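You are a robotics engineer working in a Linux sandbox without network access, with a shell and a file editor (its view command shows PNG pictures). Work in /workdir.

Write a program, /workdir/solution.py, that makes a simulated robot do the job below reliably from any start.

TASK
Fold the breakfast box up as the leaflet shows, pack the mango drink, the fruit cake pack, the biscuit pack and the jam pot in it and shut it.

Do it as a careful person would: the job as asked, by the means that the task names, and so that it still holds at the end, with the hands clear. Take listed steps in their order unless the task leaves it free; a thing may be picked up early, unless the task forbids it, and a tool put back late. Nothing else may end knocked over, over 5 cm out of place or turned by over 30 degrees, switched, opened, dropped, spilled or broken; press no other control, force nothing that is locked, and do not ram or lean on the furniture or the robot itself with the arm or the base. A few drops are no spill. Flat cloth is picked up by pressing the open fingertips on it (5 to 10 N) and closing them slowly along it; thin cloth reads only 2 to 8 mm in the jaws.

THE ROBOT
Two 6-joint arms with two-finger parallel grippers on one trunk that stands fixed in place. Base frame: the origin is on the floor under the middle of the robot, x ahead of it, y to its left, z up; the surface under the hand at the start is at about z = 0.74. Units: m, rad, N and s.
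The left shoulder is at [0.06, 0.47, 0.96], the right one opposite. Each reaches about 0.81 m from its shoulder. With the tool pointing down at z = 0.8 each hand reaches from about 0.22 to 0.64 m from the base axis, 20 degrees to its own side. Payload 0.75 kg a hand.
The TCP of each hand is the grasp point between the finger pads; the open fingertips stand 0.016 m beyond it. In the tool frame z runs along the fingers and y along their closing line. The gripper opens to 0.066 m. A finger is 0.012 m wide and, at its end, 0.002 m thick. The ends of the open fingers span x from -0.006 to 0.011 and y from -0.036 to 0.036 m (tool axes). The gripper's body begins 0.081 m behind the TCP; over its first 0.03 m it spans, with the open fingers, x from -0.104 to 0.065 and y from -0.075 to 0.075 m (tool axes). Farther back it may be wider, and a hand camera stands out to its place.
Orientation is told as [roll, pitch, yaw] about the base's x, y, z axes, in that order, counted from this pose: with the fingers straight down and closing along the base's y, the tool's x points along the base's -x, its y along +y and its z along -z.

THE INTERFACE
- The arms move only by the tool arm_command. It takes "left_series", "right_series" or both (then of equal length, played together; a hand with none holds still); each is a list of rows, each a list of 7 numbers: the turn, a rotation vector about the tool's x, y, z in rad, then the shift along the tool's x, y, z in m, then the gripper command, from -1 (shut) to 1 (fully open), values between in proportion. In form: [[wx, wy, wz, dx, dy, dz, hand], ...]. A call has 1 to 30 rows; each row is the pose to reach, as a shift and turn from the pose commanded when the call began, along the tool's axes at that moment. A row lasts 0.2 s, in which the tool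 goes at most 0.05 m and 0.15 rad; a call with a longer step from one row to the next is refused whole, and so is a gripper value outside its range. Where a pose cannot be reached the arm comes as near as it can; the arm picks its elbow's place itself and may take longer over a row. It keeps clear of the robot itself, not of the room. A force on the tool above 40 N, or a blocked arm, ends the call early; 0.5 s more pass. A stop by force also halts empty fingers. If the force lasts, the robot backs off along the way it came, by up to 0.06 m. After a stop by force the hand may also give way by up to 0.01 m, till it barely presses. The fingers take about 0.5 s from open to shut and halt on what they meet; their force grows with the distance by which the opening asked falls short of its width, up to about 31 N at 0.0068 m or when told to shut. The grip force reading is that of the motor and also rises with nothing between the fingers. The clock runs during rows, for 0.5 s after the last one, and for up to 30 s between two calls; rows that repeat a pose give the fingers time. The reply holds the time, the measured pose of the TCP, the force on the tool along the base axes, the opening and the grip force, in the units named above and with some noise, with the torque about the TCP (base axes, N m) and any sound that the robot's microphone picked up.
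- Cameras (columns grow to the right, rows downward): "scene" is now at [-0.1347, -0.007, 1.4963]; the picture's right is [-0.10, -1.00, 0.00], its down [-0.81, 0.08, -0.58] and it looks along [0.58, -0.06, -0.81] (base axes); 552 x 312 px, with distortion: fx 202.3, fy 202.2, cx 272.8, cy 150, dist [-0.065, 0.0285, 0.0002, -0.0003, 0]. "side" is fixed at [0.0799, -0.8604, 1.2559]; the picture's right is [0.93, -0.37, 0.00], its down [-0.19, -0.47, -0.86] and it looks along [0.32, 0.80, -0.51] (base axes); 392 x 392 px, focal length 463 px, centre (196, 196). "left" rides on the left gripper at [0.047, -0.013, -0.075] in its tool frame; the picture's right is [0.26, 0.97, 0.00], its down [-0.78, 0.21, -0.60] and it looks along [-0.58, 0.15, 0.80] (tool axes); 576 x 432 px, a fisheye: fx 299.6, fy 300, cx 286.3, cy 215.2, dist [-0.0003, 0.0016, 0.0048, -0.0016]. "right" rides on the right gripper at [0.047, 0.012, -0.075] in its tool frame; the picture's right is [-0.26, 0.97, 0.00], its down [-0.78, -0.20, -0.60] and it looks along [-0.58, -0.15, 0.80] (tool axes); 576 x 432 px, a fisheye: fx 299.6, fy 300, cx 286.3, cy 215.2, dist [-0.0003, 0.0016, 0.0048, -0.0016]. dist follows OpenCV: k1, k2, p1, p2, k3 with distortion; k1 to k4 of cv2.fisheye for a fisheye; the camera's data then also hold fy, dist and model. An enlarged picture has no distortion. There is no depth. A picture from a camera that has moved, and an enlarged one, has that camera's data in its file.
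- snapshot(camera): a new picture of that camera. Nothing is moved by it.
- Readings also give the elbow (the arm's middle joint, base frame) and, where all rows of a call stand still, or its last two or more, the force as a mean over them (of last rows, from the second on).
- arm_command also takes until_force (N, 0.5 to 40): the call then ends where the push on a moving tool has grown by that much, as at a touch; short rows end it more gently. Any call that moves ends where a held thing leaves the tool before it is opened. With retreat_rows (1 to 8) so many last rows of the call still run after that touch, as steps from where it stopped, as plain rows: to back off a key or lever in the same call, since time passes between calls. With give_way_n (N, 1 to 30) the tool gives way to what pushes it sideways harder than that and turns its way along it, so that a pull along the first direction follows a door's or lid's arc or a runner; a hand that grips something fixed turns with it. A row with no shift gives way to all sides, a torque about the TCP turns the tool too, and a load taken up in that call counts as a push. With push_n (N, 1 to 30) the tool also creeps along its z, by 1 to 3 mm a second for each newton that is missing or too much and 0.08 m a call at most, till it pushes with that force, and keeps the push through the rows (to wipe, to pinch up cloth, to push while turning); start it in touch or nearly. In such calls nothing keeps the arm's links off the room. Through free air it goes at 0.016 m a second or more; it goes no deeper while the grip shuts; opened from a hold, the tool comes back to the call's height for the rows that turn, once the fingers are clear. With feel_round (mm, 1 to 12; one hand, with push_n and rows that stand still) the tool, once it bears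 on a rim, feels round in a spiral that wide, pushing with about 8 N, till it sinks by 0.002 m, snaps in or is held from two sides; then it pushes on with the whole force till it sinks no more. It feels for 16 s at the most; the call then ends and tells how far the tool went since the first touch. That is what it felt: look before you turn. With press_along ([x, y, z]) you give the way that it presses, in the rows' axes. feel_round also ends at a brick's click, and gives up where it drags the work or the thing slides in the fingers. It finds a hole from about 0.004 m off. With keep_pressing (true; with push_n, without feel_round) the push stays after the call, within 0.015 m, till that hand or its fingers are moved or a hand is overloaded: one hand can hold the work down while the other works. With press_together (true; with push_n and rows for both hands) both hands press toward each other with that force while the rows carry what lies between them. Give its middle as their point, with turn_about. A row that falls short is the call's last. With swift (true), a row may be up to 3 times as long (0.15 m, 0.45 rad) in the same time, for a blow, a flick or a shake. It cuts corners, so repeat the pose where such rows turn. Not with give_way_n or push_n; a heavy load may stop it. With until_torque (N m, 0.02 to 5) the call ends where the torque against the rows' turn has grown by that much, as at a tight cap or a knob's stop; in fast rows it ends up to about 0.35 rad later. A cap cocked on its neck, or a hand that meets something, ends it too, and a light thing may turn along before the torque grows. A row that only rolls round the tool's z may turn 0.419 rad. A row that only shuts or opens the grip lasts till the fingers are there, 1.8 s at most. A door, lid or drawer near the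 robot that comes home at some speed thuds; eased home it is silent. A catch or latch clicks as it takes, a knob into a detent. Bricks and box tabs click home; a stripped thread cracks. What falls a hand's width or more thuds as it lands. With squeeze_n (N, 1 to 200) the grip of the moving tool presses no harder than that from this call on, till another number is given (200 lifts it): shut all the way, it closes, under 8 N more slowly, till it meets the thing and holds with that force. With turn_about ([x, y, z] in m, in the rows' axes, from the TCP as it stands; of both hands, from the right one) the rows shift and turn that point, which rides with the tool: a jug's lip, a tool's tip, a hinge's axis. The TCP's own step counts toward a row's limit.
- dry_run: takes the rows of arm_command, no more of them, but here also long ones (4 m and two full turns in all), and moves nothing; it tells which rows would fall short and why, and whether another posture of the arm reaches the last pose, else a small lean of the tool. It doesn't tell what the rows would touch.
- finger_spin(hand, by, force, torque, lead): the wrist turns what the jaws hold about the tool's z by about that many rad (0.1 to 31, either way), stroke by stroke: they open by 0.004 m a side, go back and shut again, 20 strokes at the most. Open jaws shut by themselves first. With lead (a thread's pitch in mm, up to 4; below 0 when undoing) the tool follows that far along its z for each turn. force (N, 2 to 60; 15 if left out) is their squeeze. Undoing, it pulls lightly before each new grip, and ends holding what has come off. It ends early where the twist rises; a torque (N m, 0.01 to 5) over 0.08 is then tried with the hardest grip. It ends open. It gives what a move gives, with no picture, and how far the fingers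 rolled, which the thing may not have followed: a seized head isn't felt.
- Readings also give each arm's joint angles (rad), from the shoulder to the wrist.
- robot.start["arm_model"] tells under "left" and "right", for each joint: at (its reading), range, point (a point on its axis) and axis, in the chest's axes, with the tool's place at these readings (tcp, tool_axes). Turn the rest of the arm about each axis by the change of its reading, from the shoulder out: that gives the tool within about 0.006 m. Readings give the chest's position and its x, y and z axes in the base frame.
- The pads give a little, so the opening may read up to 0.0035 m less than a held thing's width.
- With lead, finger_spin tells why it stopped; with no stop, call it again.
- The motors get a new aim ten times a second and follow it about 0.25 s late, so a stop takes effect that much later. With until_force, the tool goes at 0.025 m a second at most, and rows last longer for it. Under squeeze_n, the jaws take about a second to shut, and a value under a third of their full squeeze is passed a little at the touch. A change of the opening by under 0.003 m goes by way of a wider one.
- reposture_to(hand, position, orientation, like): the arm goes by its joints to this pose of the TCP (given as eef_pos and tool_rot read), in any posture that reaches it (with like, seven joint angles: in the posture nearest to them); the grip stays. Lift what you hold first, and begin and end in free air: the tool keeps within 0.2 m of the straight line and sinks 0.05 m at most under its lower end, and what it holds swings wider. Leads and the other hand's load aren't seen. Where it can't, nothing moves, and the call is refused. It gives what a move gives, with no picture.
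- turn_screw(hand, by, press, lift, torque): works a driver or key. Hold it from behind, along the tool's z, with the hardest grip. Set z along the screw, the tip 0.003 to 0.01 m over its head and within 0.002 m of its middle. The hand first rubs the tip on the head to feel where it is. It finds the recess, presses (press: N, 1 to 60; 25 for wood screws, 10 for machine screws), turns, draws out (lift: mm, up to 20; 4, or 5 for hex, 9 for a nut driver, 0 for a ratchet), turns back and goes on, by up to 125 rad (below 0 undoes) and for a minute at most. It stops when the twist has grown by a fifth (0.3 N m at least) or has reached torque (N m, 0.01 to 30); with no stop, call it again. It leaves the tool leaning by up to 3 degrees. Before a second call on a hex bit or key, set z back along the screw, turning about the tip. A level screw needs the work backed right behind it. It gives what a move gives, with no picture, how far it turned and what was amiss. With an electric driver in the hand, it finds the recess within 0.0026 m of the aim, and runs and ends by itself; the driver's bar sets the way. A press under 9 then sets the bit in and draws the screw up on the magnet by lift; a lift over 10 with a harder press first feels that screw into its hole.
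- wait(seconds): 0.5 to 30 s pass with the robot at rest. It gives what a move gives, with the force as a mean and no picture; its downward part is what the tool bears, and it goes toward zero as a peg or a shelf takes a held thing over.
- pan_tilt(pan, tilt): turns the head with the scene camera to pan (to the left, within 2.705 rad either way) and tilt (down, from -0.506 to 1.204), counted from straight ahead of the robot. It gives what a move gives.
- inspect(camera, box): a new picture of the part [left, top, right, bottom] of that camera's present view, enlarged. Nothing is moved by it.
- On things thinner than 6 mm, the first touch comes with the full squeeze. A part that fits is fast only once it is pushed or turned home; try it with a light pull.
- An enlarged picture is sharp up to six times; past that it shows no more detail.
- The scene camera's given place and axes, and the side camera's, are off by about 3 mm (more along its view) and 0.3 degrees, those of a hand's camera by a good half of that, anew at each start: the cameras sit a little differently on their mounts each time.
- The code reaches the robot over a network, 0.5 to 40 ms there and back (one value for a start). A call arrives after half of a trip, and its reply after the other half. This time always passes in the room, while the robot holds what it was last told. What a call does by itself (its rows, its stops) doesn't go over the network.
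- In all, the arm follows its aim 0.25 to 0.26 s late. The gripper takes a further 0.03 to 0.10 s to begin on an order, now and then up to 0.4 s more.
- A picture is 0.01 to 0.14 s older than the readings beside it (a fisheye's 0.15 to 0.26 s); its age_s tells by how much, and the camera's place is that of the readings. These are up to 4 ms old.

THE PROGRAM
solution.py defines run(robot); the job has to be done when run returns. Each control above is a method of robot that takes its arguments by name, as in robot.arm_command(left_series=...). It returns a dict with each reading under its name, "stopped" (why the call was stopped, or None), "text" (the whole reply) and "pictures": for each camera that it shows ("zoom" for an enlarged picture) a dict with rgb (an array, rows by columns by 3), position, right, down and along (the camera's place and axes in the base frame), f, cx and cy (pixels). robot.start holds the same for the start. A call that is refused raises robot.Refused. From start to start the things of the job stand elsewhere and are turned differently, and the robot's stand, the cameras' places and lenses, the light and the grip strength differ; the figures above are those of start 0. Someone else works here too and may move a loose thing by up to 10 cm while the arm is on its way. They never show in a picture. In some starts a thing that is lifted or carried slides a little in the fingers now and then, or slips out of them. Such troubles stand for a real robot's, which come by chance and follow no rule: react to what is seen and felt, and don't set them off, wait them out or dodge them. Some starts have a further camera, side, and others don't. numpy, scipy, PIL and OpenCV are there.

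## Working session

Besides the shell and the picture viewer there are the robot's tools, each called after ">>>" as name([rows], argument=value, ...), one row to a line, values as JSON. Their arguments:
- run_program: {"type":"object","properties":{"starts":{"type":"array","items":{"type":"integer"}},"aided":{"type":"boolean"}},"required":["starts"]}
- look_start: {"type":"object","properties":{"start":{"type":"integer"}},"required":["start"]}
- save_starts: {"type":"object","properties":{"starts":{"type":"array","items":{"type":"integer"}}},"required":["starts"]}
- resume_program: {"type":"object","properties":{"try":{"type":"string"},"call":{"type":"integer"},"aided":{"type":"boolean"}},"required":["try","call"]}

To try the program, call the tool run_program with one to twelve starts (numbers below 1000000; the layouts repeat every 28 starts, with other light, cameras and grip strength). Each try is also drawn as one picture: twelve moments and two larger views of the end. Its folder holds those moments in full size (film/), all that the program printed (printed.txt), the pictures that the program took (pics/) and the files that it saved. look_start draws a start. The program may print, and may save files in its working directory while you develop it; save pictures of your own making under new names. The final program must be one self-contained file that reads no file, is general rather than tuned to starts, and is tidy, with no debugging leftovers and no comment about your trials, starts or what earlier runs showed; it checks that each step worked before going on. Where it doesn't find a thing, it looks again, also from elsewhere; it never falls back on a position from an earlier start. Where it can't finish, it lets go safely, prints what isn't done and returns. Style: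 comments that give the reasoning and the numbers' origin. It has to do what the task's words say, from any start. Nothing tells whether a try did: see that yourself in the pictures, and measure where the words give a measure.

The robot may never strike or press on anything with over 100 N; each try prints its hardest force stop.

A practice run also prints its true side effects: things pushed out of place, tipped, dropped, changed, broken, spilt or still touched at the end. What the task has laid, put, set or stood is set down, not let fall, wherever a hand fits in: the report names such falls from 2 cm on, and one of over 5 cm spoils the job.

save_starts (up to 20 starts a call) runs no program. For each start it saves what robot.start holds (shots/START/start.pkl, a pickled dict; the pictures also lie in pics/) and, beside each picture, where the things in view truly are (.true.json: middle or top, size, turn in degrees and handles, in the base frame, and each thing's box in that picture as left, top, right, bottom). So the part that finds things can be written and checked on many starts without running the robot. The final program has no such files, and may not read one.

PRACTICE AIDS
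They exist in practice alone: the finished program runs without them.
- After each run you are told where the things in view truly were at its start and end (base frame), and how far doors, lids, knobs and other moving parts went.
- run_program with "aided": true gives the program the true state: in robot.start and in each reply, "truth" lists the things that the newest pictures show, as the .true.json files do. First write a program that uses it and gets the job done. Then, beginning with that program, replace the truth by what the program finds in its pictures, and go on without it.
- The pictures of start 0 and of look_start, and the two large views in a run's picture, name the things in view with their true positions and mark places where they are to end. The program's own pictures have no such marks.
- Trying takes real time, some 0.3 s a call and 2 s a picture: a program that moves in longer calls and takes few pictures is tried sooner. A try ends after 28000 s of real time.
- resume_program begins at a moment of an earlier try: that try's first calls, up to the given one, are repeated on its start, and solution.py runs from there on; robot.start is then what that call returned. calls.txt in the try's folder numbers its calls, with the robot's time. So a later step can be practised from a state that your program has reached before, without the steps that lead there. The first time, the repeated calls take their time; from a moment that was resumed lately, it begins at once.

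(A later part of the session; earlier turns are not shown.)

```bash
cd /workdir && cat src/a_motion.py src/b_box.py
```

```text
import re

import numpy as np
import cv2
from scipy.optimize import least_squares
from scipy.spatial.transform import Rotation as Rot

DOWN = np.diag([-1.0, 1.0, -1.0])
UP = np.array([0.0, 0.0, 1.0])
JOINTS = [0, 1, 3, 4, 5, 6]
TIP = np.array([0.002, 0.0, 0.016])
UPPER, BEND, FORE, HAND = np.hypot(0.3, 0.05955), np.arctan2(0.05955, 0.3), 0.3, 0.2
Q_LOW = np.array([-2.9, -1.7, 0.5, -2.9, 0.25, -2.9])
Q_HIGH = np.array([2.9, 1.12, 2.95, 2.9, 2.08, 2.9])
STIFF = np.array([250.0, 265.0, 227.0, 78.0, 70.0, 10.0])


def unit(v):
    v = np.asarray(v, float)
    return v / np.linalg.norm(v)


def turn(axis, angle):
    x, y, z = axis
    k = np.array([[0, -z, y], [z, 0, -x], [-y, x, 0]], float)
    return np.eye(3) + np.sin(angle) * k + (1 - np.cos(angle)) * k @ k


def rotvec(R):
    return Rot.from_matrix(R).as_rotvec()


def rotmat(w):
    return Rot.from_rotvec(w).as_matrix()


def tilted(along):
    """The least turn that takes straight down to this direction."""
    axis = np.cross(-UP, unit(along))
    return rotmat(axis / np.sinc(np.arccos(np.clip(-unit(along)[2], -1, 1)) / np.pi))


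class Failed(Exception):
    pass


class OutOfReach(Failed):
    pass


class Arm:
    def __init__(self, name, reply):
        self.name = name
        self.side = 1 if name == 'left' else -1
        self.shoulder = np.array([0.06, 0.47 * self.side, 0.96])
        self.offset = np.zeros(6)
        self.read(reply)
        self.cmd = self.fk(self.q - np.eye(6)[1] * 0.012)
        self.aim_q = self.q.copy()
        self.slack = np.zeros(6)
        self.push = np.zeros(3)
        self.gap = 0.066
        self.aim = (self.p + self.R @ TIP, self.R)

    def read(self, reply):
        n = self.name
        self.q = self.ik(np.array(reply[n + '_eef_pos']),
                         Rot.from_euler('xyz', reply[n + '_tool_rot']).as_matrix() @ DOWN)
        self.p, self.R = self.fk(self.q + self.offset)
        self.force = np.array(reply[n + '_contact_force'])
        self.opening = reply[n + '_finger_gap']
        self.tip = self.p + self.R @ TIP

    def fk(self, q):
        s = -self.side
        A = turn(UP, s * q[0])
        reach = UPPER * np.sin(q[1] + BEND) + FORE * np.sin(q[1] + q[2])
        rise = UPPER * np.cos(q[1] + BEND) + FORE * np.cos(q[1] + q[2])
        R = A @ turn((0, 1, 0), q[1] + q[2]) @ turn(UP, s * q[3]) @ turn((0, 1, 0), q[4]) @ turn(UP, s * q[5])
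        return self.shoulder + A @ [reach, 0, rise] + HAND * R[:, 2], R

    def ik(self, p, R):
        s = -self.side
        w = p - HAND * R[:, 2] - self.shoulder
        heading, d = np.arctan2(w[1], w[0]), np.linalg.norm(w)
        elbow = np.arccos(np.clip((d * d - UPPER ** 2 - FORE ** 2) / (2 * UPPER * FORE), -1, 1))
        lean = np.arccos(w[2] / d) - np.arctan2(FORE * np.sin(elbow), UPPER + FORE * np.cos(elbow))
        W = (turn(UP, heading) @ turn((0, 1, 0), lean + elbow)).T @ R
        return np.array([s * heading, lean - BEND, elbow + BEND, s * np.arctan2(W[1, 2], W[0, 2]),
                         np.arccos(np.clip(W[2, 2], -1, 1)), s * np.arctan2(W[2, 1], -W[2, 0])])

    def jacobian(self, q):
        p, R = self.fk(q)
        moved = [self.fk(q + d) for d in np.eye(6) * 1e-6]
        return np.array([np.r_[p2 - p + (R2 - R) @ TIP, rotvec(R2 @ R.T)] for p2, R2 in moved]).T / 1e-6

    def lead(self, q):
        a, b = UPPER * np.sin(q[1] + BEND), FORE * np.sin(q[1] + q[2])
        sag = np.array([0, 68 * a + 52 * b - 5, 16 - 52 * a - 28 * b, 0, 34 * a + 11 * b - 9, 0])
        band = np.array([3, 9 + 26 * a + 20 * b, 7, 3, 4.5, 3])
        return (band * self.slack - sag) / 1000

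    def halt(self, forget):
        """After a stop the robot aims at where the arm is."""
        self.slack = np.zeros(6)
        self.cmd = self.fk(self.q + self.lead(self.q))
        if forget:
            self.aim, self.aim_q, self.push = (self.tip, self.R), self.q, np.zeros(3)

    def joints_for(self, tip, R):
        return self.ik(tip - R @ TIP, R) - self.offset

    def turning(self, start, end, shares):
        """Tool axes between two poses: the fingers swing the short way, and roll the way that the wrist can."""
        rolls = []
        for tip, R in (start, end):
            outward = tip - self.shoulder
            x, y, _ = tilted(R[:, 2]).T @ R[:, 0]
            bearing = np.arctan2(outward[1], outward[0])
            rolls.append(bearing + (np.arctan2(y, x) - bearing) % (2 * np.pi) - np.pi)
        return [tilted(start[1][:, 2] * (1 - u) + end[1][:, 2] * u) @ turn(UP, rolls[0] * (1 - u) + rolls[1] * u) @ DOWN
                for u in shares]

    def margin(self, tip, R):
        q = self.joints_for(tip, R)
        return min((q - Q_LOW).min(), (Q_HIGH - q).min())


class Body:
    clicks = 0

    def __init__(self, robot):
        self.robot = robot
        self.reply = robot.start
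        self.arms = [Arm(n, robot.start) for n in ('left', 'right')]
        self.left, self.right = self.arms
        self.astray = True

    def call(self, name, **args):
        self.reply = getattr(self.robot, name)(**args)
        self.clicks += str(self.reply.get('heard')).count('click')
        for arm in self.arms:
            arm.read(self.reply)
        return self.reply

    def reset(self):
        """Rows count from the robot's last command, which it does not tell; a move by the joints fixes it exactly."""
        for arm in self.arms:
            p, R = arm.cmd
            self.call('reposture_to', hand=arm.name, position=p.tolist(), like=np.insert(arm.ik(p, R), 2, 0).tolist(),
                      orientation=Rot.from_matrix(R @ DOWN).as_euler('xyz').tolist())
        self.astray = False

    def move(self, paths, step=0.035, swing=0.11, hold=0, carrying=False, **options):
        """paths: {arm: [(tip, R, gap[, push]), ...]}"""
        rows = {arm: [] for arm in paths}
        last = {arm: (*arm.aim, arm.gap, arm.push) for arm in paths}
        for k in range(max(map(len, paths.values()))):
            goal = {arm: (*path[min(k, len(path) - 1)], np.zeros(3))[:4] for arm, path in paths.items()}
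            n = 1
            for arm, (p, R, _, push) in goal.items():
                p0, R0, _, push0 = last[arm]
                ramp = np.linalg.norm(push - push0) / 10
                n = max(n, np.linalg.norm(p - p0) / step + ramp, np.linalg.norm(rotvec(R0.T @ R)) / swing + ramp)
            n = int(np.ceil(n - 1e-6))
            for arm, (p, R, gap, push) in goal.items():
                p0, R0, _, push0 = last[arm]
                w = rotvec(R0.T @ R)
                rows[arm] += [(p0 + (p - p0) * u, R0 @ rotmat(w * u), gap, push0 + (push - push0) * u)
                              for u in np.arange(1, n + 1) / n]
            last = goal
        for arm in rows:
            rows[arm] += rows[arm][-1:] * hold
            for p, R, *_ in rows[arm]:
                if arm.margin(p, R) < 0:
                    raise Failed(f'the {arm.name} hand cannot reach {p.round(3)} {arm.joints_for(p, R)}')
        orders = []
        for row in zip(*rows.values()):
            orders.append({arm: (*arm.cmd, arm.gap) for arm in self.arms})
            for arm, (tip, R, gap, push) in zip(rows, row):
                q = arm.joints_for(tip, R)
                arm.slack = np.clip(arm.slack + (q - arm.aim_q) / 0.001, -1, 1)
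                arm.aim, arm.aim_q, arm.gap, arm.push = (tip, R), q, gap, push
                orders[-1][arm] = *arm.fk(q + arm.lead(q) + arm.jacobian(q)[:3].T @ push / STIFF), gap
        moving = list(rows)
        while orders:
            done = self.send(moving, orders, options)
            stopped = self.reply['stopped'] or next((key for key in self.reply if 'out of reach' in key), None)
            if stopped:
                moving, self.astray = self.arms, True
                harmless = 'left the tool' in stopped and not carrying
                for arm in self.arms:
                    arm.halt(forget=not harmless)
                if not harmless:
                    raise (OutOfReach if 'out of reach' in stopped else Failed)(stopped.split(';')[0])
                row = re.search(r'row (\d+)', stopped)
                done = done[:int(row.group(1))] if row else done
                orders = orders[min(done[-1], len(orders) - 1):]
            else:
                orders = orders[done[-1] + 1:]
        return self.reply

    def send(self, arms, orders, options):
        """Plays as many of the orders as fit one call; returns which order each of its rows belongs to."""
        series, belongs = {arm: [] for arm in arms}, []
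        origin = {arm: arm.cmd for arm in arms}
        for k, order in enumerate(orders):
            steps = {arm: (order[arm][0] - arm.cmd[0], rotvec(arm.cmd[1].T @ order[arm][1])) for arm in arms}
            n = 1 + int(max(max(np.linalg.norm(shift) / 0.048, np.linalg.norm(w) / 0.135) for shift, w in steps.values()))
            if belongs and len(belongs) + n > 20:
                break
            belongs += [k] * n
            for arm, (shift, w) in steps.items():
                (p0, R0), (p, R), grip = origin[arm], arm.cmd, float(np.clip(order[arm][2] / 0.033 - 1, -1, 1))
                series[arm] += [[*rotvec(R0.T @ R @ rotmat(w * u)).tolist(), *(R0.T @ (p + shift * u - p0)).tolist(), grip]
                                for u in np.arange(1, n + 1) / n]
                arm.cmd = order[arm][:2]
        self.call('arm_command', **{arm.name + '_series': rows for arm, rows in series.items()}, **options)
        return belongs


TABLE = 0.74
CARD = 3.0


def whole(half):
    return half + [(-x, y) for x, y in half[::-1]]


def mirrored(outline, sx, sy=1):
    return [(sx * x, sy * y) for x, y in outline]


# name: parent, a point of the crease, the way from the crease to the free edge, outline
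PANELS = {
    'base': (None, (0, 0), (0, 1), whole([(96.5, -91.5), (96.5, 91.5)])),
    'front': ('base', (0, -91.5), (0, -1), whole([(96.5, -142.5), (96.5, -91.5)])),
    'top': ('front', (0, -142.5), (0, -1), whole([(92.5, -149.5), (92.5, -142.5)])),
    'inner': ('top', (0, -149.5), (0, -1),
              whole([(35, -197), (37, -199.7), (69, -199.7), (71, -197), (90, -197), (92.5, -149.5)])),
    'back': ('base', (0, 91.5), (0, 1), whole([(96.5, 91.5), (96.5, 142.7)])),
    'lid': ('back', (0, 142.7), (0, 1), whole([(92, 142.7), (92, 315.6)])),
    'flap': ('lid', (0, 315.6), (0, 1), whole([(86, 315.6), (75, 356)])),
}
EAR = [(98.5, 88), (145, 88), (145, 127), (134, 146), (98.5, 146)]
WING = [(92, 148), (99, 150), (108, 155.5), (117, 165), (134, 194), (134, 290), (92, 306)]
SIDES = {'near': 1, 'far': -1}
for _name, _s in SIDES.items():
    PANELS[_name + ' side'] = ('base', (96.5 * _s, 0), (_s, 0),
                               mirrored([(96.5, -88), (146.5, -88), (146.5, 88), (96.5, 88)], _s))
    PANELS[_name + ' back ear'] = (_name + ' side', (0, 88), (0, 1), mirrored(EAR, _s))
    PANELS[_name + ' front ear'] = (_name + ' side', (0, -88), (0, -1), mirrored(EAR, _s, -1))
    PANELS[_name + ' wing'] = ('lid', (92 * _s, 0), (_s, 0), mirrored(WING, _s))


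def dotted(outline, pitch=7.0):
    """The corners of an outline and points between them; also which are no corners."""
    points, plain = [], []
    for a, b in zip(outline, outline[1:] + outline[:1]):
        n = int(np.hypot(b[0] - a[0], b[1] - a[1]) / pitch) + 1
        points += list(np.linspace(a, b, n, endpoint=False))
        plain += [False] + [True] * (n - 1)
    return np.array(points), np.array(plain)


RIMS = {name: dotted(panel[3]) for name, panel in PANELS.items()}


class Box:
    def __init__(self):
        self.pose = np.zeros(3)
        self.angles = dict.fromkeys(PANELS, 0.0)
        self.mirror = 1

    def axes(self):
        return turn(UP, self.pose[2]) * [self.mirror, 1, 1]

    def point(self, mm, pose=None):
        x, y, yaw = self.pose if pose is None else pose
        return np.multiply(mm, [self.mirror, 1, 1]) @ turn(UP, yaw).T / 1000 + [x, y, TABLE]

    def local(self, point):
        return (np.asarray(point) - [*self.pose[:2], TABLE]) @ self.axes() * 1000

    def folded(self, name, mm, **angles):
        """Where a point of the flat blank is with the creases as they are, or as given."""
        p = np.asarray(mm, float)
        while name != 'base':
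            parent, (x, y), (u, v), _ = PANELS[name]
            crease = np.array([x, y, CARD / 2])
            p = (p - crease) @ turn((v, -u, 0), np.radians(angles.get(name, self.angles[name]))).T + crease
            name = parent
        return p

    def underside(self, name, spot, **angles):
        """A spot on the face of a panel that lay on the table, and the way into the card there."""
        point, above = self.folded(name, [(*spot, 0), (*spot, 1)], **angles)
        return point, above - point

    def rims(self, **angles):
        """The outline of each face of each panel, in the base frame."""
        return [self.point(self.folded(name, np.c_[points, np.full(len(points), z)], **angles))
                for name, (points, _) in RIMS.items() for z in (0, CARD)]
```

```bash
cd /workdir && cat src/c_sight.py src/d_items.py src/e_job.py
```

```text
def ramp(x, zero, one):
    return np.clip((x - zero) / (one - zero), 0, 1)


def sample(image, uv):
    uv = np.asarray(uv, np.float32)
    return cv2.remap(image, uv[..., 0], uv[..., 1], cv2.INTER_LINEAR)


def silhouette(outlines, shape):
    mask = np.zeros(shape, np.uint8)
    for uv in outlines:
        cv2.fillPoly(mask, [np.round(np.clip(uv, -3000, 3000) * 16).astype(np.int32)], 1, shift=4)
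    return mask


def table_grid(x0, x1, y0, y1, pitch, z=TABLE):
    x, y = np.meshgrid(np.arange(x0, x1, pitch), np.arange(y0, y1, pitch))
    return np.stack([x, y, np.full_like(x, z)], -1)


class View:
    def __init__(self, picture, mount, arm=None):
        self.picture, self.mount, self.arm = picture, mount, arm
        self.play = np.zeros(6)
        self.told = (np.array(picture['position']),
                     np.column_stack([picture['right'], picture['down'], picture['along']]))
        if arm:
            self.q = arm.q.copy()
            p, R = arm.fk(self.q)
            self.told = R.T @ (self.told[0] - p), R.T @ self.told[1]
        rgb = cv2.GaussianBlur(np.asarray(picture['rgb'], np.float32), (0, 0), 0.8)
        self.shape = rgb.shape[:2]
        seen = sample(rgb, self.project(table_grid(0.25, 0.61, -0.55, 0.55, 0.006))).reshape(-1, 3)
        seen = seen[seen.min(1) > 0]
        if len(seen) < 50:
            seen = rgb.reshape(-1, 3)
        white = np.median(seen[seen[:, 2] >= 0.85 * np.percentile(seen[:, 2], 95)], 0)
        self.rgb = r, g, b = np.moveaxis((rgb + 2) / (white + 2), -1, 0)
        self.red, self.yellow = np.log(r / g), np.log(g / b)
        warm = self.red + self.yellow
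        self.tint = r - b
        self.card = (ramp(warm, 0.2, 0.35) * ramp(warm, 1.1, 0.9) * ramp(self.red, 0.45, 0.35)
                     * ramp(self.yellow, 0.08, 0.16) * ramp(r, 0.2, 0.3))
        self.table = ramp(np.hypot(self.red, self.yellow), 0.22, 0.12) * ramp(g, 0.42, 0.55)

    def pose(self):
        p, R = self.told
        if self.arm:
            p0, R0 = self.arm.fk(self.q + self.arm.offset)
            p, R = p0 + R0 @ p, R0 @ R
        error = self.mount + self.play
        return p + R @ error[:3], R @ rotmat(error[3:])

    def project(self, points):
        p, R = self.pose()
        x, y, z = np.moveaxis((points - p) @ R, -1, 0)
        pic = self.picture
        if pic.get('model') == 'fisheye':
            r = np.hypot(x, y) + 1e-12
            t = np.minimum(np.arctan2(r, z), 1.5)
            scale = t * np.polyval([*pic['dist'][::-1], 1], t * t) / r
            a, b = x * scale, y * scale
        else:
            a, b = x / np.maximum(z, 1e-3), y / np.maximum(z, 1e-3)
            if pic.get('model') == 'radial':
                k1, k2, p1, p2, k3 = pic['dist']
                r2 = a * a + b * b
                scale = np.polyval([k3, k2, k1, 1], r2)
                a, b = (a * scale + 2 * p1 * a * b + p2 * (r2 + 2 * a * a),
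                        b * scale + p1 * (r2 + 2 * b * b) + 2 * p2 * a * b)
        return np.stack([pic['cx'] + pic['f'] * a, pic['cy'] + pic.get('fy', pic['f']) * b], -1)

    def shadow(self, points, z=TABLE):
        """Where the lines of sight through these points meet a level plane."""
        eye = self.pose()[0]
        return (eye + (points - eye) * ((z - eye[2]) / (points[..., 2:] - eye[2])))[..., :2]

    def outline(self, box, **angles):
        return silhouette([self.project(rim) for rim in box.rims(**angles)], self.shape)

    def bare(self, box):
        """The share of the box's silhouette that shows table, not counting what the arms hide."""
        inside = self.outline(box) > 0
        return (self.table[inside].sum() + 1) / ((self.table + self.card)[inside].sum() + 1)

    def doubt(self, box, angles):
        """The pixels that the box would cover only with these other angles: those that show card, and all."""
        only = self.outline(box, **angles) > cv2.dilate(self.outline(box), np.ones((9, 9), np.uint8))
        return np.array([self.card[only].sum(), only.sum()])

    def edges(self, box, reach):
        """Pairs points of the box's silhouette with the nearest change from card to table."""
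        outlines = [self.project(rim) for rim in box.rims()]
        mask = silhouette(outlines, self.shape).astype(np.float32)
        along = np.concatenate([np.roll(uv, -1, 0) - np.roll(uv, 1, 0) for uv in outlines])
        twin = np.concatenate([outlines[k ^ 1] for k in range(len(outlines))])
        plain = np.concatenate([np.tile(flags, 2) for _, flags in RIMS.values()])
        uv = np.concatenate(outlines)
        normal = along[:, ::-1] * [1, -1] / (np.linalg.norm(along, axis=1, keepdims=True) + 1e-9)
        cover = sample(mask, uv[:, None] + normal[:, None] * np.array([-5, -2.5, 2.5, 5])[:, None]) @ [1, 1, -1, -1]
        normal *= np.sign(cover)[:, None]
        inside = (uv > 6).all(1) & (uv < np.array(self.shape[::-1]) - 7).all(1)
        index = np.flatnonzero(plain & inside & (abs(cover) > 1.7) & (((uv - twin) * normal).sum(1) >= 0))
        if not len(index):
            return index, uv[index], normal[index]
        steps = np.arange(-reach - 5, reach + 6)
        line = uv[index, None] + normal[index, None] * steps[:, None]
        card, table, tint = (sample(image, line) for image in (self.card, self.table, self.tint))
        n = 2 * reach + 1
        score = sum(card[:, k:k + n] for k in range(5)) * sum(table[:, k:k + n] for k in range(6, 11)) / 25
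        best = np.argmax(score * (1 - 0.3 * abs(steps[5:-5]) / reach), 1)
        near = np.take_along_axis(tint, best[:, None] + np.arange(11), 1)
        on, off = near[:, :2].mean(1), near[:, -2:].mean(1)
        share = np.clip((near[:, 2:-2] - off[:, None]) / np.maximum(on - off, 0.02)[:, None], 0, 1)
        found = uv[index] + normal[index] * (best - reach + share.sum(1) - 3.5)[:, None]
        good = score[np.arange(len(best)), best] > 0.5
        return index[good], found[good], normal[index][good]


def fit(box, views, unknowns, reaches):
    """unknowns: (container, key, spread) - each is changed in place, held near its value by its spread."""
    spread = np.array([s for _, _, s in unknowns])
    moved = np.zeros(len(unknowns))
    for reach in reaches:
        pairs = [view.edges(box, reach) for view in views]

        def misfit():
            points = np.concatenate(box.rims())
            return np.concatenate([((view.project(points[index]) - found) * normal).sum(1)
                                   for view, (index, found, normal) in zip(views, pairs)])

        r = misfit()
        if len(r) < 12:
            return 0, np.inf
        J = []
        for holder, key, s in unknowns:
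            holder[key] += s * 1e-3
            J.append((misfit() - r) / 1e-3)
            holder[key] -= s * 1e-3
        J, step = np.array(J).T, np.zeros(len(unknowns))
        for _ in range(5):
            weight = 0.2 / (1 + ((r + J @ step) / (0.15 * reach)) ** 2)
            step = np.linalg.solve(J.T @ (J * weight[:, None]) + np.eye(len(step)), -J.T @ (weight * r) - moved)
        moved += step
        for (holder, key, _), change in zip(unknowns, step * spread):
            holder[key] += change
    left = abs(r + J @ step)
    return int((left < 1.5).sum()), float(np.median(left))


def search_box(box, view, yaws):
    """Slides the box's silhouette over the whole table for the place with most card and least table in it."""
    pitch, half = 0.005, 0.55
    grid = table_grid(0.2 - half, 0.65 + half, -0.35 - half, 0.35 + half, pitch)
    evidence = sample(view.card - view.table, view.project(grid))
    evidence[(grid[..., 0] < 0.15) | (grid[..., 0] > 0.8)] = 0
    size, best = int(2 * half / pitch), (-np.inf, None)
    for yaw in yaws:
        box.pose[2] = yaw
        shape = silhouette([(view.shadow(rim) - box.pose[:2] + half) / pitch for rim in box.rims()], (size, size))
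        _, score, _, (i, j) = cv2.minMaxLoc(cv2.matchTemplate(evidence, shape.astype(np.float32), cv2.TM_CCORR))
        best = max(best, (score / shape.sum(), (*(grid[j, i, :2] + half), yaw)))
    box.pose[:] = best[1]
    return best[0]


def block(length, width, height):
    return np.array([(x * length / 2, y * width / 2, z * height) for x in (-1, 1) for y in (-1, 1) for z in (0, 1)])


def pack_shapes(length, width, height):
    return [(size, block(*size)) for size in ((length, width, height), (length, height, width))]


def pot_shapes(across, height, lid):
    ring = [(across / 2 * np.cos(a), across / 2 * np.sin(a)) for a in np.radians(np.arange(0, 360, 15))]
    return [((across, across, height), np.array([(x, y, z) for x, y in ring for z in (height - lid, height)])),
            ((height, across, across),
             np.array([(x, y, z + across / 2) for y, z in ring for x in (height / 2 - lid, height / 2)]))]


COMPASS = np.array([(np.cos(a), np.sin(a)) for a in np.radians(np.arange(0, 360, 10))])


class Item:
    def __init__(self, name, shapes, colour, squeeze):
        self.name, self.shapes, self.colour, self.squeeze = name, shapes, colour, squeeze
        self.size = shapes[0][0]
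        self.pose = None

    def round(self):
        return self.size[0] == self.size[1]

    def outline(self):
        """Points along the upper rim and halfway down, in the base frame."""
        rim = COMPASS * self.size[0] / 2 if self.round() else dotted(block(*self.size)[[0, 2, 6, 4], :2].tolist())[0]
        points = np.concatenate([np.c_[rim, np.full(len(rim), share * self.size[2])] for share in (0.5, 1)])
        return points @ turn(UP, self.pose[2]).T / 1000 + [*self.pose[:2], TABLE]

    def sightings(self, view, area):
        """For each patch of this item's colour: (misfit in mm, pose, size as it lies)."""
        grid = table_grid(*area, 0.001)
        uv = view.project(grid)
        red, yellow, light = (sample(image, uv) for image in (view.red, view.yellow, view.rgb.max(0)))
        mask = (self.colour(red, yellow) & (light > 0.2)).astype(np.uint8)
        mask = cv2.morphologyEx(mask, cv2.MORPH_OPEN, np.ones((3, 3), np.uint8))
        count, labels = cv2.connectedComponents(cv2.dilate(mask, np.ones((9, 9), np.uint8)))
        hidden = cv2.dilate(cv2.erode(((light < 0.36) & (labels == 0)).astype(np.uint8), np.ones((5, 5), np.uint8)),
                            np.ones((19, 19), np.uint8))
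        found = []
        for k in range(1, count):
            patch = (labels == k) & (mask > 0)
            if not 300 < patch.sum() < 30000:
                continue
            points = grid[patch][:, :2]
            reach = points @ COMPASS.T
            extent, cut = reach.max(0), hidden[patch][reach.argmax(0)] > 0
            pixel = 1000 * np.linalg.norm(grid[patch].mean(0) - view.pose()[0]) / view.picture['f']
            for order, (size, shape) in enumerate(self.shapes):
                def misfit(pose):
                    corners = shape @ turn(UP, pose[2]).T / 1000 + [*pose[:2], TABLE]
                    over = ((view.shadow(corners) @ COMPASS.T).max(0) - extent) * 1000 + pose[3] * pixel
                    return np.r_[np.where(cut & (over > 0), 0.1 * over, over), 4 * (pose[3] - 1.3)]

                best = min((least_squares(misfit, [*points.mean(0), yaw, 1], x_scale=[0.01, 0.01, 0.3, 1], ftol=1e-4)
                            for yaw in np.arange(0, 6.2, 1.05)), key=lambda result: result.cost)
                found.append((np.sqrt(np.mean(best.fun ** 2)) + 0.7 * order + 4 * cut.mean(), tuple(best.x[:3]), size))
        return sorted(found)


def orange(red, yellow):
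    return (red > 0.3) & (yellow > 0.52) & (red > 0.31 * yellow)


def wine(red, yellow):
    return (red > 0.3) & (yellow < 0.6 * red)


def blue(red, yellow):
    return (red < -0.16) & (yellow < -0.16)


def gold(red, yellow):
    return (yellow > 0.45) & (abs(red) < 0.12 + 0.14 * yellow)


def breakfast():
    return [Item('jam pot', pot_shapes(43, 35, 8), gold, 14),
            Item('biscuit pack', pack_shapes(75, 45, 26), blue, 5),
            Item('mango drink', pack_shapes(84, 46, 33), orange, 14),
            Item('fruit cake pack', pack_shapes(80, 50, 32), wine, 4.5)]


def hand(heading, lean_x=0.0, lean_y=0.0):
    """Tool axes: fingers down, the camera's side toward heading, the wrist leant toward x and y (all in degrees)."""
    c, s = np.cos(np.radians(heading)), np.sin(np.radians(heading))
    return rotmat(np.radians([-lean_y, lean_x, 0])) @ np.array([[c, s, 0], [s, -c, 0], [0, 0, -1]])


OPEN = 66.0
SCENE_SPREAD = [0.003, 0.003, 0.005, 0.005, 0.005, 0.005]
MOUNT_SPREAD = [0.0017, 0.0017, 0.0025, 0.003, 0.003, 0.003]
JOINT_SPREAD = [0.012, 0.008, 0.012, 0.025, 0.03, 0.05]
PLAY_SPREAD = [0.0006, 0.0006, 0.0006, 0.002, 0.002, 0.002]


def loose(values, spreads):
    return [(values, k, spread) for k, spread in enumerate(spreads)]


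class Bench(Body):
    def __init__(self, robot):
        super().__init__(robot)
        self.box = Box()
        self.items = breakfast()
        self.mounts = {name: np.zeros(6) for name in ('scene', 'left', 'right')}
        self.scene = None
        self.tries = 0
        self.fore, self.rear = self.arms

    def free(self, arm, x, y, z, heading=180, lean_x=0, lean_y=0, gap=OPEN):
        """A waypoint in the base frame, given for the left arm and mirrored for the right one."""
        s = arm.side
        return np.array([x, y * s, z]), hand(heading * s, lean_x, lean_y * s), gap / 1000

    def at(self, mm, R, gap=0.0, spot=(0, 0, 0), push=(0, 0, 0)):
        """A waypoint in the box's frame for a spot of the hand (tool axes, from between the fingertips)."""
        B = self.box.axes()
        return self.box.point(mm - R @ spot), B @ R * [1, self.box.mirror, 1], gap / 1000, B @ push

    def where(self, arm, spot=(0, 0, 0)):
        return self.box.local(arm.tip + arm.R @ np.multiply(spot, [1, self.box.mirror, 1]) / 1000)

    def raised(self, arm, z):
        tip, R = arm.aim
        return np.array([*tip[:2], max(tip[2], TABLE + z / 1000)]), R, arm.gap

    def travel(self, goals, height=90):
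        """Up, across and down to each hand's first waypoint, then on through its others."""
        paths = {}
        for arm, path in goals.items():
            start, (tip, R, gap) = self.raised(arm, height), path[0][:3]
            end = np.array([*tip[:2], max(tip[2], TABLE + height / 1000)])
            q0, q1 = arm.joints_for(*start[:2]), arm.joints_for(end, R)
            across = [(start[0] + (end - start[0]) * u, arm.fk(q0 + (q1 - q0) * u + arm.offset)[1], gap)
                      for u in (0.25, 0.5, 0.75, 1)]
            paths[arm] = [start] + across + path
        self.move(paths)

    def headroom(self):
        return max(90, (np.concatenate(self.box.rims())[:, 2].max() - TABLE) * 1000 + 30)

    def parked(self, arm):
        return [self.free(arm, 0.36, 0.45, 0.93)]

    def park(self):
        self.travel({arm: self.parked(arm) for arm in self.arms}, height=self.headroom())
        if self.astray:
            self.reset()

    def hand_view(self, arm):
        return View(self.robot.snapshot(camera=arm.name)['pictures'][arm.name], self.mounts[arm.name], arm)

    def head_view(self, points):
        uv = self.scene.project(points)
        limit = np.array(self.scene.shape[::-1]) - 1.0
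        frame = np.r_[np.clip(uv.min(0) - 8, 0, limit - 20), np.clip(uv.max(0) + 8, 20, limit)]
        return View(self.robot.inspect(camera='scene', box=frame.tolist())['pictures']['zoom'], self.mounts['scene'])

    def box_view(self):
        return self.head_view(np.concatenate(self.box.rims()))

    def look_around(self):
        self.scene = View(self.robot.snapshot(camera='scene')['pictures']['scene'], self.mounts['scene'])
        return self.scene

    def box_unknowns(self):
        return loose(self.box.pose, (0.03, 0.03, 0.15))

    def find_box(self):
        """Searches the whole table, and again with the head turned if the box does not show."""
        for pan in (0.0, 0.35, -0.35):
            self.call('pan_tilt', pan=pan, tilt=0.95)
            self.call('wait', seconds=0.5)
            self.box.pose[:2] = 0.4, 0
            if search_box(self.box, self.look_around(), np.radians(np.arange(0, 360, 6))) > 0.5:
                fit(self.box, [self.scene], self.box_unknowns(), (6, 4, 3))
                return
        raise Failed('the box is not to be seen')

    def calibrate(self):
        self.park()
        self.find_box()
        views = [self.box_view()]
        for pose in ((0.47, 0.25, 0.87, 110, 15, 0), (0.42, 0.17, 0.85, 90, 0, 20), (0.34, 0.19, 0.86, 100, -8, -12),
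                     (0.33, 0.14, 0.85, 175, -12, 5), (0.43, 0.15, 0.87, 235, 5, 12)):
            self.move({arm: [self.free(arm, *pose)] for arm in self.arms}, hold=2)
            views += [self.hand_view(arm) for arm in self.arms]
        views.append(self.box_view())
        unknowns = self.box_unknowns() + loose(self.mounts['scene'], SCENE_SPREAD)
        for arm in self.arms:
            unknowns += loose(arm.offset, JOINT_SPREAD) + loose(self.mounts[arm.name], MOUNT_SPREAD)
        for view in views[1:-1]:
            unknowns += loose(view.play, PLAY_SPREAD)
        count, error = fit(self.box, views, unknowns, (45, 45, 30, 20, 12, 8, 6, 5, 5))
        self.note('calibrated', (count, round(error, 2)))
        for arm in self.arms:
            arm.read(self.reply)
            p, R = arm.fk(arm.aim_q + arm.offset)
            arm.aim = p + R @ TIP, R
        if count < 900 or error > 0.4:
            raise Failed('the cameras do not agree on where the blank lies')
        self.box.mirror = -1 if np.cos(self.box.pose[2]) > 0 else 1
        self.fore, self.rear = self.arms[::self.box.mirror]

    def locate(self, *arms, creases=()):
        views = [self.box_view()] + [self.hand_view(arm) for arm in arms]
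        unknowns = self.box_unknowns()
        fit(self.box, views[:1], unknowns, (20, 12, 8))
        unknowns += [(self.box.angles, name, 15.0) for name in creases]
        if arms:
            unknowns += loose(views[0].play, [0.002] * 2 + [0.001] * 3 + [0.01])
        count, _ = fit(self.box, views, unknowns, (20, 12, 8, 5, 5))
        self.note('located', (count, round(float(views[0].bare(self.box)), 3)))
        if count < 30 or views[0].bare(self.box) > 0.08:
            raise Failed('the box is not where it was')
        return views

    def confirm(self, views, complaint, **otherwise):
        """Fails if there is card where the box would have it only with the other angles."""
        card, area = sum(view.doubt(self.box, otherwise) for view in views)
        self.note('doubt', (otherwise, round(card), round(area)))
        if card > 0.4 * area + 30:
            self.box.angles.update(otherwise)
            raise Failed(complaint)
```

```bash
cd /workdir && cat src/f_fold.py
```

```text
HEEL = (-5, 0, 0)
X, Y = np.eye(3)[:2]
# Where the blank lies while each side is folded: ahead, toward its front (m) and turned (degrees).
PLACES = {'far': (0.374, 0.062, 10), 'near': (0.445, 0.04, 0), 'packing': (0.395, 0.02, 0)}


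def spin(axis, degrees):
    return turn(axis, np.radians(degrees))


class Folder(Bench):
    def way(self, arm):
        """Toward this arm's shoulder along the box's y."""
        return 1 if arm is self.rear else -1

    def pressing(self, arm, x, y, z=CARD, force=0, heading=-85, lean=-25):
        heading *= self.way(arm)
        R = hand(heading) @ spin(Y, -lean)
        return self.at((x, y, z), R, 0, HEEL, -UP * force)

    def hold(self, arm, x, y, force, standby=0, **style):
        other = self.other(arm)
        self.travel({arm: [self.pressing(arm, x, y, z, f, **style) for z, f in ((12, 0), (CARD, 0), (CARD, force))],
                     other: [self.at((0, 260 * self.way(other), 100), hand(standby))]})

    def place(self, x, y, turned):
        """The box's pose with the middle of its base x ahead and y toward its front, turned by so many degrees."""
        box = self.box
        yaw = np.radians(90 + (90 + turned) * box.mirror)
        return np.array([x, y * box.mirror, yaw + np.round((box.pose[2] - yaw) / (2 * np.pi)) * 2 * np.pi])

    def slide(self, goal, leeway=1):
        """Drags the blank to this pose under a fingertip of each hand, in short strokes, as the fingers slip on it."""
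        box = self.box

        def finger(arm, spot, pose, force=0, up=0):
            tip = box.point((*spot, CARD + up), pose)
            return tip, hand(105 * arm.side, -5, 8 * arm.side), 0.0, -UP * force

        def ease(arm, spot):
            ends = [finger(arm, spot, pose) for pose in (box.pose, box.pose + stroke)]
            ahead = ends[0][0][0]
            x, y, _ = box.local(0.25 * ends[0][0] + 0.75 * ends[1][0])
            on_card = min(80 - abs(x), y + 197, 356 - y) / 70
            on_table = 10 * (ahead - box.point((0, 70, 0))[0]) + 0.3
            return (min(0.15, on_card, on_table, 2 * (0.58 - ahead), *(arm.margin(*end[:2]) for end in ends))
                    + abs(spot[1]) / 1e4 - abs(spot[0]) / 1e5)

        for attempt in range(14):
            missing = goal - box.pose
            self.note('missing', np.round(missing * [1000, 1000, 57.3]))
            if (abs(missing) < leeway * np.array([0.005, 0.008, 0.03])).all():
                return
            stroke = missing * min(1.2, 0.07 / (np.linalg.norm(missing[:2]) + 0.25 * abs(missing[2])))
            chosen = {arm: max(((x, y) for x in range(-60, 61, 20) for y in (-175, -120, -60, 120, 180, 240, 300, 335)
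                                if y * self.way(arm) > 0), key=lambda spot: ease(arm, spot)) for arm in self.arms}
            self.travel({arm: [finger(arm, spot, box.pose, force, up) for force, up in ((0, 10), (0, 0), (10, 0))]
                         for arm, spot in chosen.items()}, height=15 if attempt and not any(box.angles.values()) else 90)
            paths = {}
            for arm, spot in chosen.items():
                paths[arm] = [finger(arm, spot, box.pose + stroke * u, 10) for u in (0.25, 0.5, 0.75, 1)]
                drag = 5 * unit(paths[arm][-1][0] - paths[arm][0][0])
                paths[arm] = [(tip, R, gap, push + drag) for tip, R, gap, push in paths[arm]]
            self.move(paths, step=0.012)
            self.move({arm: [self.raised(arm, 15)] for arm in self.arms})
            search_box(box, self.look_around(), box.pose[2] + stroke[2] * np.linspace(0, 1, 6))
            self.locate()
        raise Failed('the box does not slide')

    def other(self, arm):
        return self.fore if arm is self.rear else self.rear

    def lift_edge(self, arm, name, crease, edge, along, heading, push):
        """Raises a flat panel to 72 degrees; returns the spot of the finger that it then leans on."""
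        _, hinge, way, _ = PANELS[crease]
        edge, inward = np.array([*edge, 0.0]), -np.array([*way, 0.0])
        radius = np.dot(edge[:2] - hinge, way)
        upright = hand(heading)
        corner, face = upright.T @ (5 * along - 33 * inward), upright.T @ (-33 * inward)

        def axes(lean, pitch, yaw):
            return (spin(np.cross(along, inward), yaw) @ spin(np.cross(inward, UP), lean)
                    @ spin(np.cross(along, UP), pitch) @ upright)

        def walk(depth, z, lean=11, pitch=-3, yaw=12, share=1.0, down=0):
            return self.at(edge + depth * inward + (floor + z) * UP, axes(lean, pitch, yaw), OPEN, corner,
                           inward * share * push - UP * down)

        floor, lift = 0, (4.5, 3, 6)[self.tries % 3]
        self.travel({arm: [walk(-7.5, 50, share=0)] * 2}, height=self.headroom())
        self.locate(arm)
        self.move({arm: [walk(-7.5, z, share=0) for z in (8, 3)] + [walk(-7.5, 0, share=0, down=3)]})
        self.move({arm: [walk(1, 0, share=0.1, down=4), walk(1, 0, down=3), walk(1, 0, down=2)]}, step=0.005)
        self.say(arm, 'felt', corner)
        floor = np.clip(self.where(arm, corner)[2], -3, 1.5)
        self.move({arm: [walk(1, 0.55 * lift, pitch=8), walk(1, lift, pitch=20)]}, swing=0.06)
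        self.move({arm: [walk(1, lift, 13, 20, -4), walk(1, lift, 22, 20, -8)]}, swing=0.06)
        self.say(arm, 'hooked', corner)
        self.move({arm: [walk(1 + radius * (1 - np.cos(a)), radius * np.sin(a), 22, 20, -8)
                         for a in np.radians([14, 21, 28])]}, step=0.004)
        self.say(arm, 'arc', corner)
        path = []
        for angle, over, lean, pitch, share in ((36, 6, 22, 15, 0.8), (46, 12, 22, 10, 0.6), (58, 17, 20, 5, 0.5),
                                                (72, 18, 15, 0, 0.4)):
            R = axes(lean, pitch, -0.4 * pitch)
            tip = self.box.folded(name, edge, **{crease: angle}) + R[:, 2] * over
            path.append(self.at(tip, R, OPEN, face, inward * share * push))
        self.move({arm: path}, step=0.008)
        self.say(arm, 'up', face)
        return face

    def settle(self, arm, rows=0):
        for _ in range(2):
            self.move({arm: [(*arm.aim, arm.gap, arm.push + (arm.aim[0] - arm.tip) * 700)]}, hold=rows)

    def expect_card(self, arm, name):
        self.say(arm, 'has ' + name)
        if arm.opening < 0.001:
            raise Failed(f'the {name} is not between the fingers')

    def fold_side(self, side):
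        s, name, arm = SIDES[side], side + ' side', self.fore
        y, (ahead, aside, turned) = -62, PLACES[side]
        self.slide(self.place(ahead - 0.014 * (self.tries % 2), aside, turned))
        self.hold(self.rear, -15, 38, 26, standby=-60 * s)
        face = self.lift_edge(arm, name, name, (146.5 * s, y), -s * Y, -90 * s, 10)

        def behind(angle, radius=38, force=0):
            point, normal = self.box.underside(name, ((96.5 + radius) * s, y), **{name: angle})
            return self.at(point, hand(-90 * s, 0, -12), OPEN, face, normal * force)

        self.move({arm: [behind(92, force=5)]}, step=0.015)
        self.box.angles[name] = 88
        self.locate(creases=[name])
        self.move({arm: [behind(112, force=6), behind(131, force=6)]}, step=0.015)
        self.settle(arm, 10)
        self.say(arm, 'over', face)
        self.box.angles[name] = 128
        self.confirm([self.box_view()], f'the {name} still lies flat', **{name: 0})
        self.move({arm: [behind(95), behind(62), behind(62, 70)]}, step=0.02)
        self.box.angles[name] = 75

    def fold_ear(self, arm, side):
        s, w = SIDES[side], self.way(arm)
        name = side + (' back ear' if arm is self.rear else ' front ear')
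        R = self.stirring(arm, s)

        def behind(angle, force=0, up=0):
            point, normal = self.box.underside(name, ((96.5 + 42) * s, (88 + 36) * w), **{name: angle})
            return self.at(point - 7 * normal + up * UP, R, spot=(0, 0, -12), push=normal * force)

        self.travel({arm: [behind(-25, up=50)] * 2})
        self.locate(arm)
        self.move({arm: [behind(-25)] + [behind(a, 2) for a in range(0, 151, 15)]}, step=0.012)
        self.settle(arm, 10)
        self.say(arm, name)
        self.move({arm: [behind(a) for a in (120, 90, 65)] + [behind(65, up=50)] * 2}, step=0.02)
        self.box.angles.update({name: 86, side + ' side': 66})
        self.confirm(self.locate(arm), f'the {name} still stands out', **{name: 0})

    def fold_ears(self, side):
        if self.tries:
            self.slide(self.place(*PLACES[side]), leeway=3)
            self.hold(self.rear, -15, 38, 20)
        self.fold_ear(self.fore, side)
        self.hold(self.fore, -15, -60, 12, 30)
        self.fold_ear(self.rear, side)
        self.straighten(side)

    def straighten(self, side):
        s, name, arm = SIDES[side], side + ' side', self.rear

        def behind(angle, up=0, force=0):
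            point, normal = self.box.underside(name, (146.5 * s, 76), **{name: angle})
            return self.at(point + 8 * s * X + up * UP, self.stirring(arm, s), spot=(0, 0, -10), push=normal * force)

        self.move({arm: [behind(52, 50), behind(52), behind(70), behind(92, force=3)]}, step=0.02, hold=2)
        self.say(arm, 'straight')
        self.move({arm: [behind(60), behind(60, 40)]})
        self.box.angles[name] = 75

    def stirring(self, arm, s):
        w = self.way(arm)
        return hand(45, 16, 22) if s < 0 < w else hand(30 * w, 0, 17 * w)

    def bracing(self, side, z=CARD, force=0, shut=0.0):
        s, upright = SIDES[side], hand(-90)
        lean = 12 if s > 0 else 25
        gap = OPEN + shut * (34 * np.cos(np.radians(lean)) + 48.5 * np.sin(np.radians(lean)) - 8 - OPEN)
        return self.at((64 * s, 40, z), spin(Y, -s * lean) @ spin(X, -20) @ upright, gap,
                       upright.T @ (-s * gap / 2, 5, 0), -UP * force)

    def brace(self, side):
        self.move({arm: [self.raised(arm, 100)] for arm in self.arms})
        self.locate(creases=['far side', 'near side'])
        self.slide(self.place(*PLACES['near']), leeway=5)
        self.travel({self.rear: [self.bracing(side, 12), self.bracing(side), self.bracing(side, force=22)],
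                     self.fore: [self.at((0, -260, 100), hand(0))]}, height=self.headroom())
        self.move({self.rear: [self.bracing(side, force=22, shut=u / 6) for u in range(1, 7) for _ in range(2)]})
        self.box.angles[side + ' side'] = 90
        self.say(self.rear, 'braced')
        self.locate()

    def fold_front(self):
        arm = self.fore
        self.brace('far')
        self.lift_edge(arm, 'inner', 'front', (0, -197), X, 0, 9)

        def clamp(front, bend, gap=0):
            point, normal = self.box.underside('inner', (0, -142.5), front=front, top=bend, inner=0)
            return self.at(point + normal * max(gap, CARD) / 2, hand(0, 0, front + bend - 90), gap)

        self.move({arm: [clamp(74, 2, gap) for gap in np.linspace(1000 * arm.gap, 16, 5)]}, step=0.02)
        self.settle(arm)
        self.move({arm: [(*clamp(74, 2, gap)[:3], arm.push) for gap in (11, 6, 0)]}, hold=2)
        self.expect_card(arm, 'front')
        self.move({arm: [clamp(*state) for state in ((68, 22), (52, 45), (32, 70), (18, 88), (14, 98))]},
                  step=0.01, swing=0.08, hold=12)
        self.say(arm, 'bent')
        self.move({arm: [clamp(28, 82), clamp(52, 45), clamp(68, 22), clamp(78, 0), clamp(78, 0, 16)]}, step=0.015, hold=1)
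        self.say(arm, 'back')
        tip, R = arm.aim
        self.move({arm: [(tip, R, 0.05), (tip - 0.065 * R[:, 2], R, 0.066)]})
        self.box.angles.update(front=33, top=48)

    def roll_front(self):
        arm = self.fore

        def backing(y, z, lean=45, gap=42, force=0):
            return self.at((0, y, z), hand(0, 0, -lean), gap, (0, gap / 2, 0), Y * force)

        def over(bend, force, radius=35):
            lean = np.interp(bend, (90, 160), (35, -10))
            point, _ = self.box.underside('inner', (0, -149.5 - radius), front=90, top=min(bend, 85), inner=max(bend - 85, 0))
            gap = (point[1] + 92) / np.cos(np.radians(lean))
            return self.at(point, hand(0, 0, -lean), gap, (0, -gap / 2, 0), 10 * Y - force * UP)

        if self.tries:
            self.brace('far')
        self.travel({arm: [backing(-192, 39)]}, height=100)
        self.locate(creases=['front', 'top'])
        self.move({arm: [backing(y, 42, force=force) for y, force in ((-135, 1), (-116, 2), (-105, 4), (-92, 10))]}, step=0.012)
        self.say(arm, 'backed', (0, 21, 0))
        for row in ((95, 6), (72, 0)):
            self.move({arm: [over(*row)]}, step=0.008, hold=2)
            self.say(arm, row)
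        bend = 95
        for _ in range(10):
            self.move({arm: [over(bend + 12, 14)]}, step=0.008, hold=5)
            _, y, z = self.where(arm, (0, -500 * arm.opening, 0))
            bend = 90 + np.degrees(np.arctan2(55 - z, y + 84))
            self.say(arm, round(bend), (0, -500 * arm.opening, 0))
            if bend > 120:
                break
        self.move({arm: [over(145, 3, 38), over(155, 0, 41), over(160, 0, 41)]}, step=0.004, hold=3)
        self.say(arm, 'rolled', (0, -500 * arm.opening, 0))
        self.move({arm: [self.at((0, -86, 14), hand(0, 0, 8), push=4 * UP)]}, hold=5)
        self.say(arm, 'pinched')
        self.seat_tabs()

    def on_wall(self, z=20, gap=0, tilt=0, force=0):
        R, pivot = spin(X, tilt), np.array([0, -93, 0])
        return self.at(pivot + R @ (0, 5, z), R @ hand(0), gap, push=-force * UP)

    def seat_tabs(self):
        arm = self.fore
        self.move({arm: [self.on_wall(24)]}, hold=2)
        self.move({self.rear: [self.bracing('far', 6, 0, 1)] + [self.bracing('far', z) for z in (6, 6, 90)]
                   + [self.at((0, 300, 120), hand(0))]})
        for _ in range(4):
            self.move({arm: [self.on_wall(24, 4), self.on_wall(18, 4, force=8), self.on_wall(14, 4, force=18)]}, step=0.004, hold=3)
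            self.say(arm, 'seated')
            self.move({arm: [self.on_wall(14, 4), self.on_wall(14, 4), self.on_wall(14, 13), self.on_wall(24, 13)]}, hold=1)
            if self.clicks >= 2:
                break
        else:
            raise Failed('the tabs do not click into their slots')
        self.box.angles.update({'front': 90, 'top': 82, 'inner': 98, 'near side': 89, 'far side': 89,
                                'near front ear': 90, 'far front ear': 90})
```

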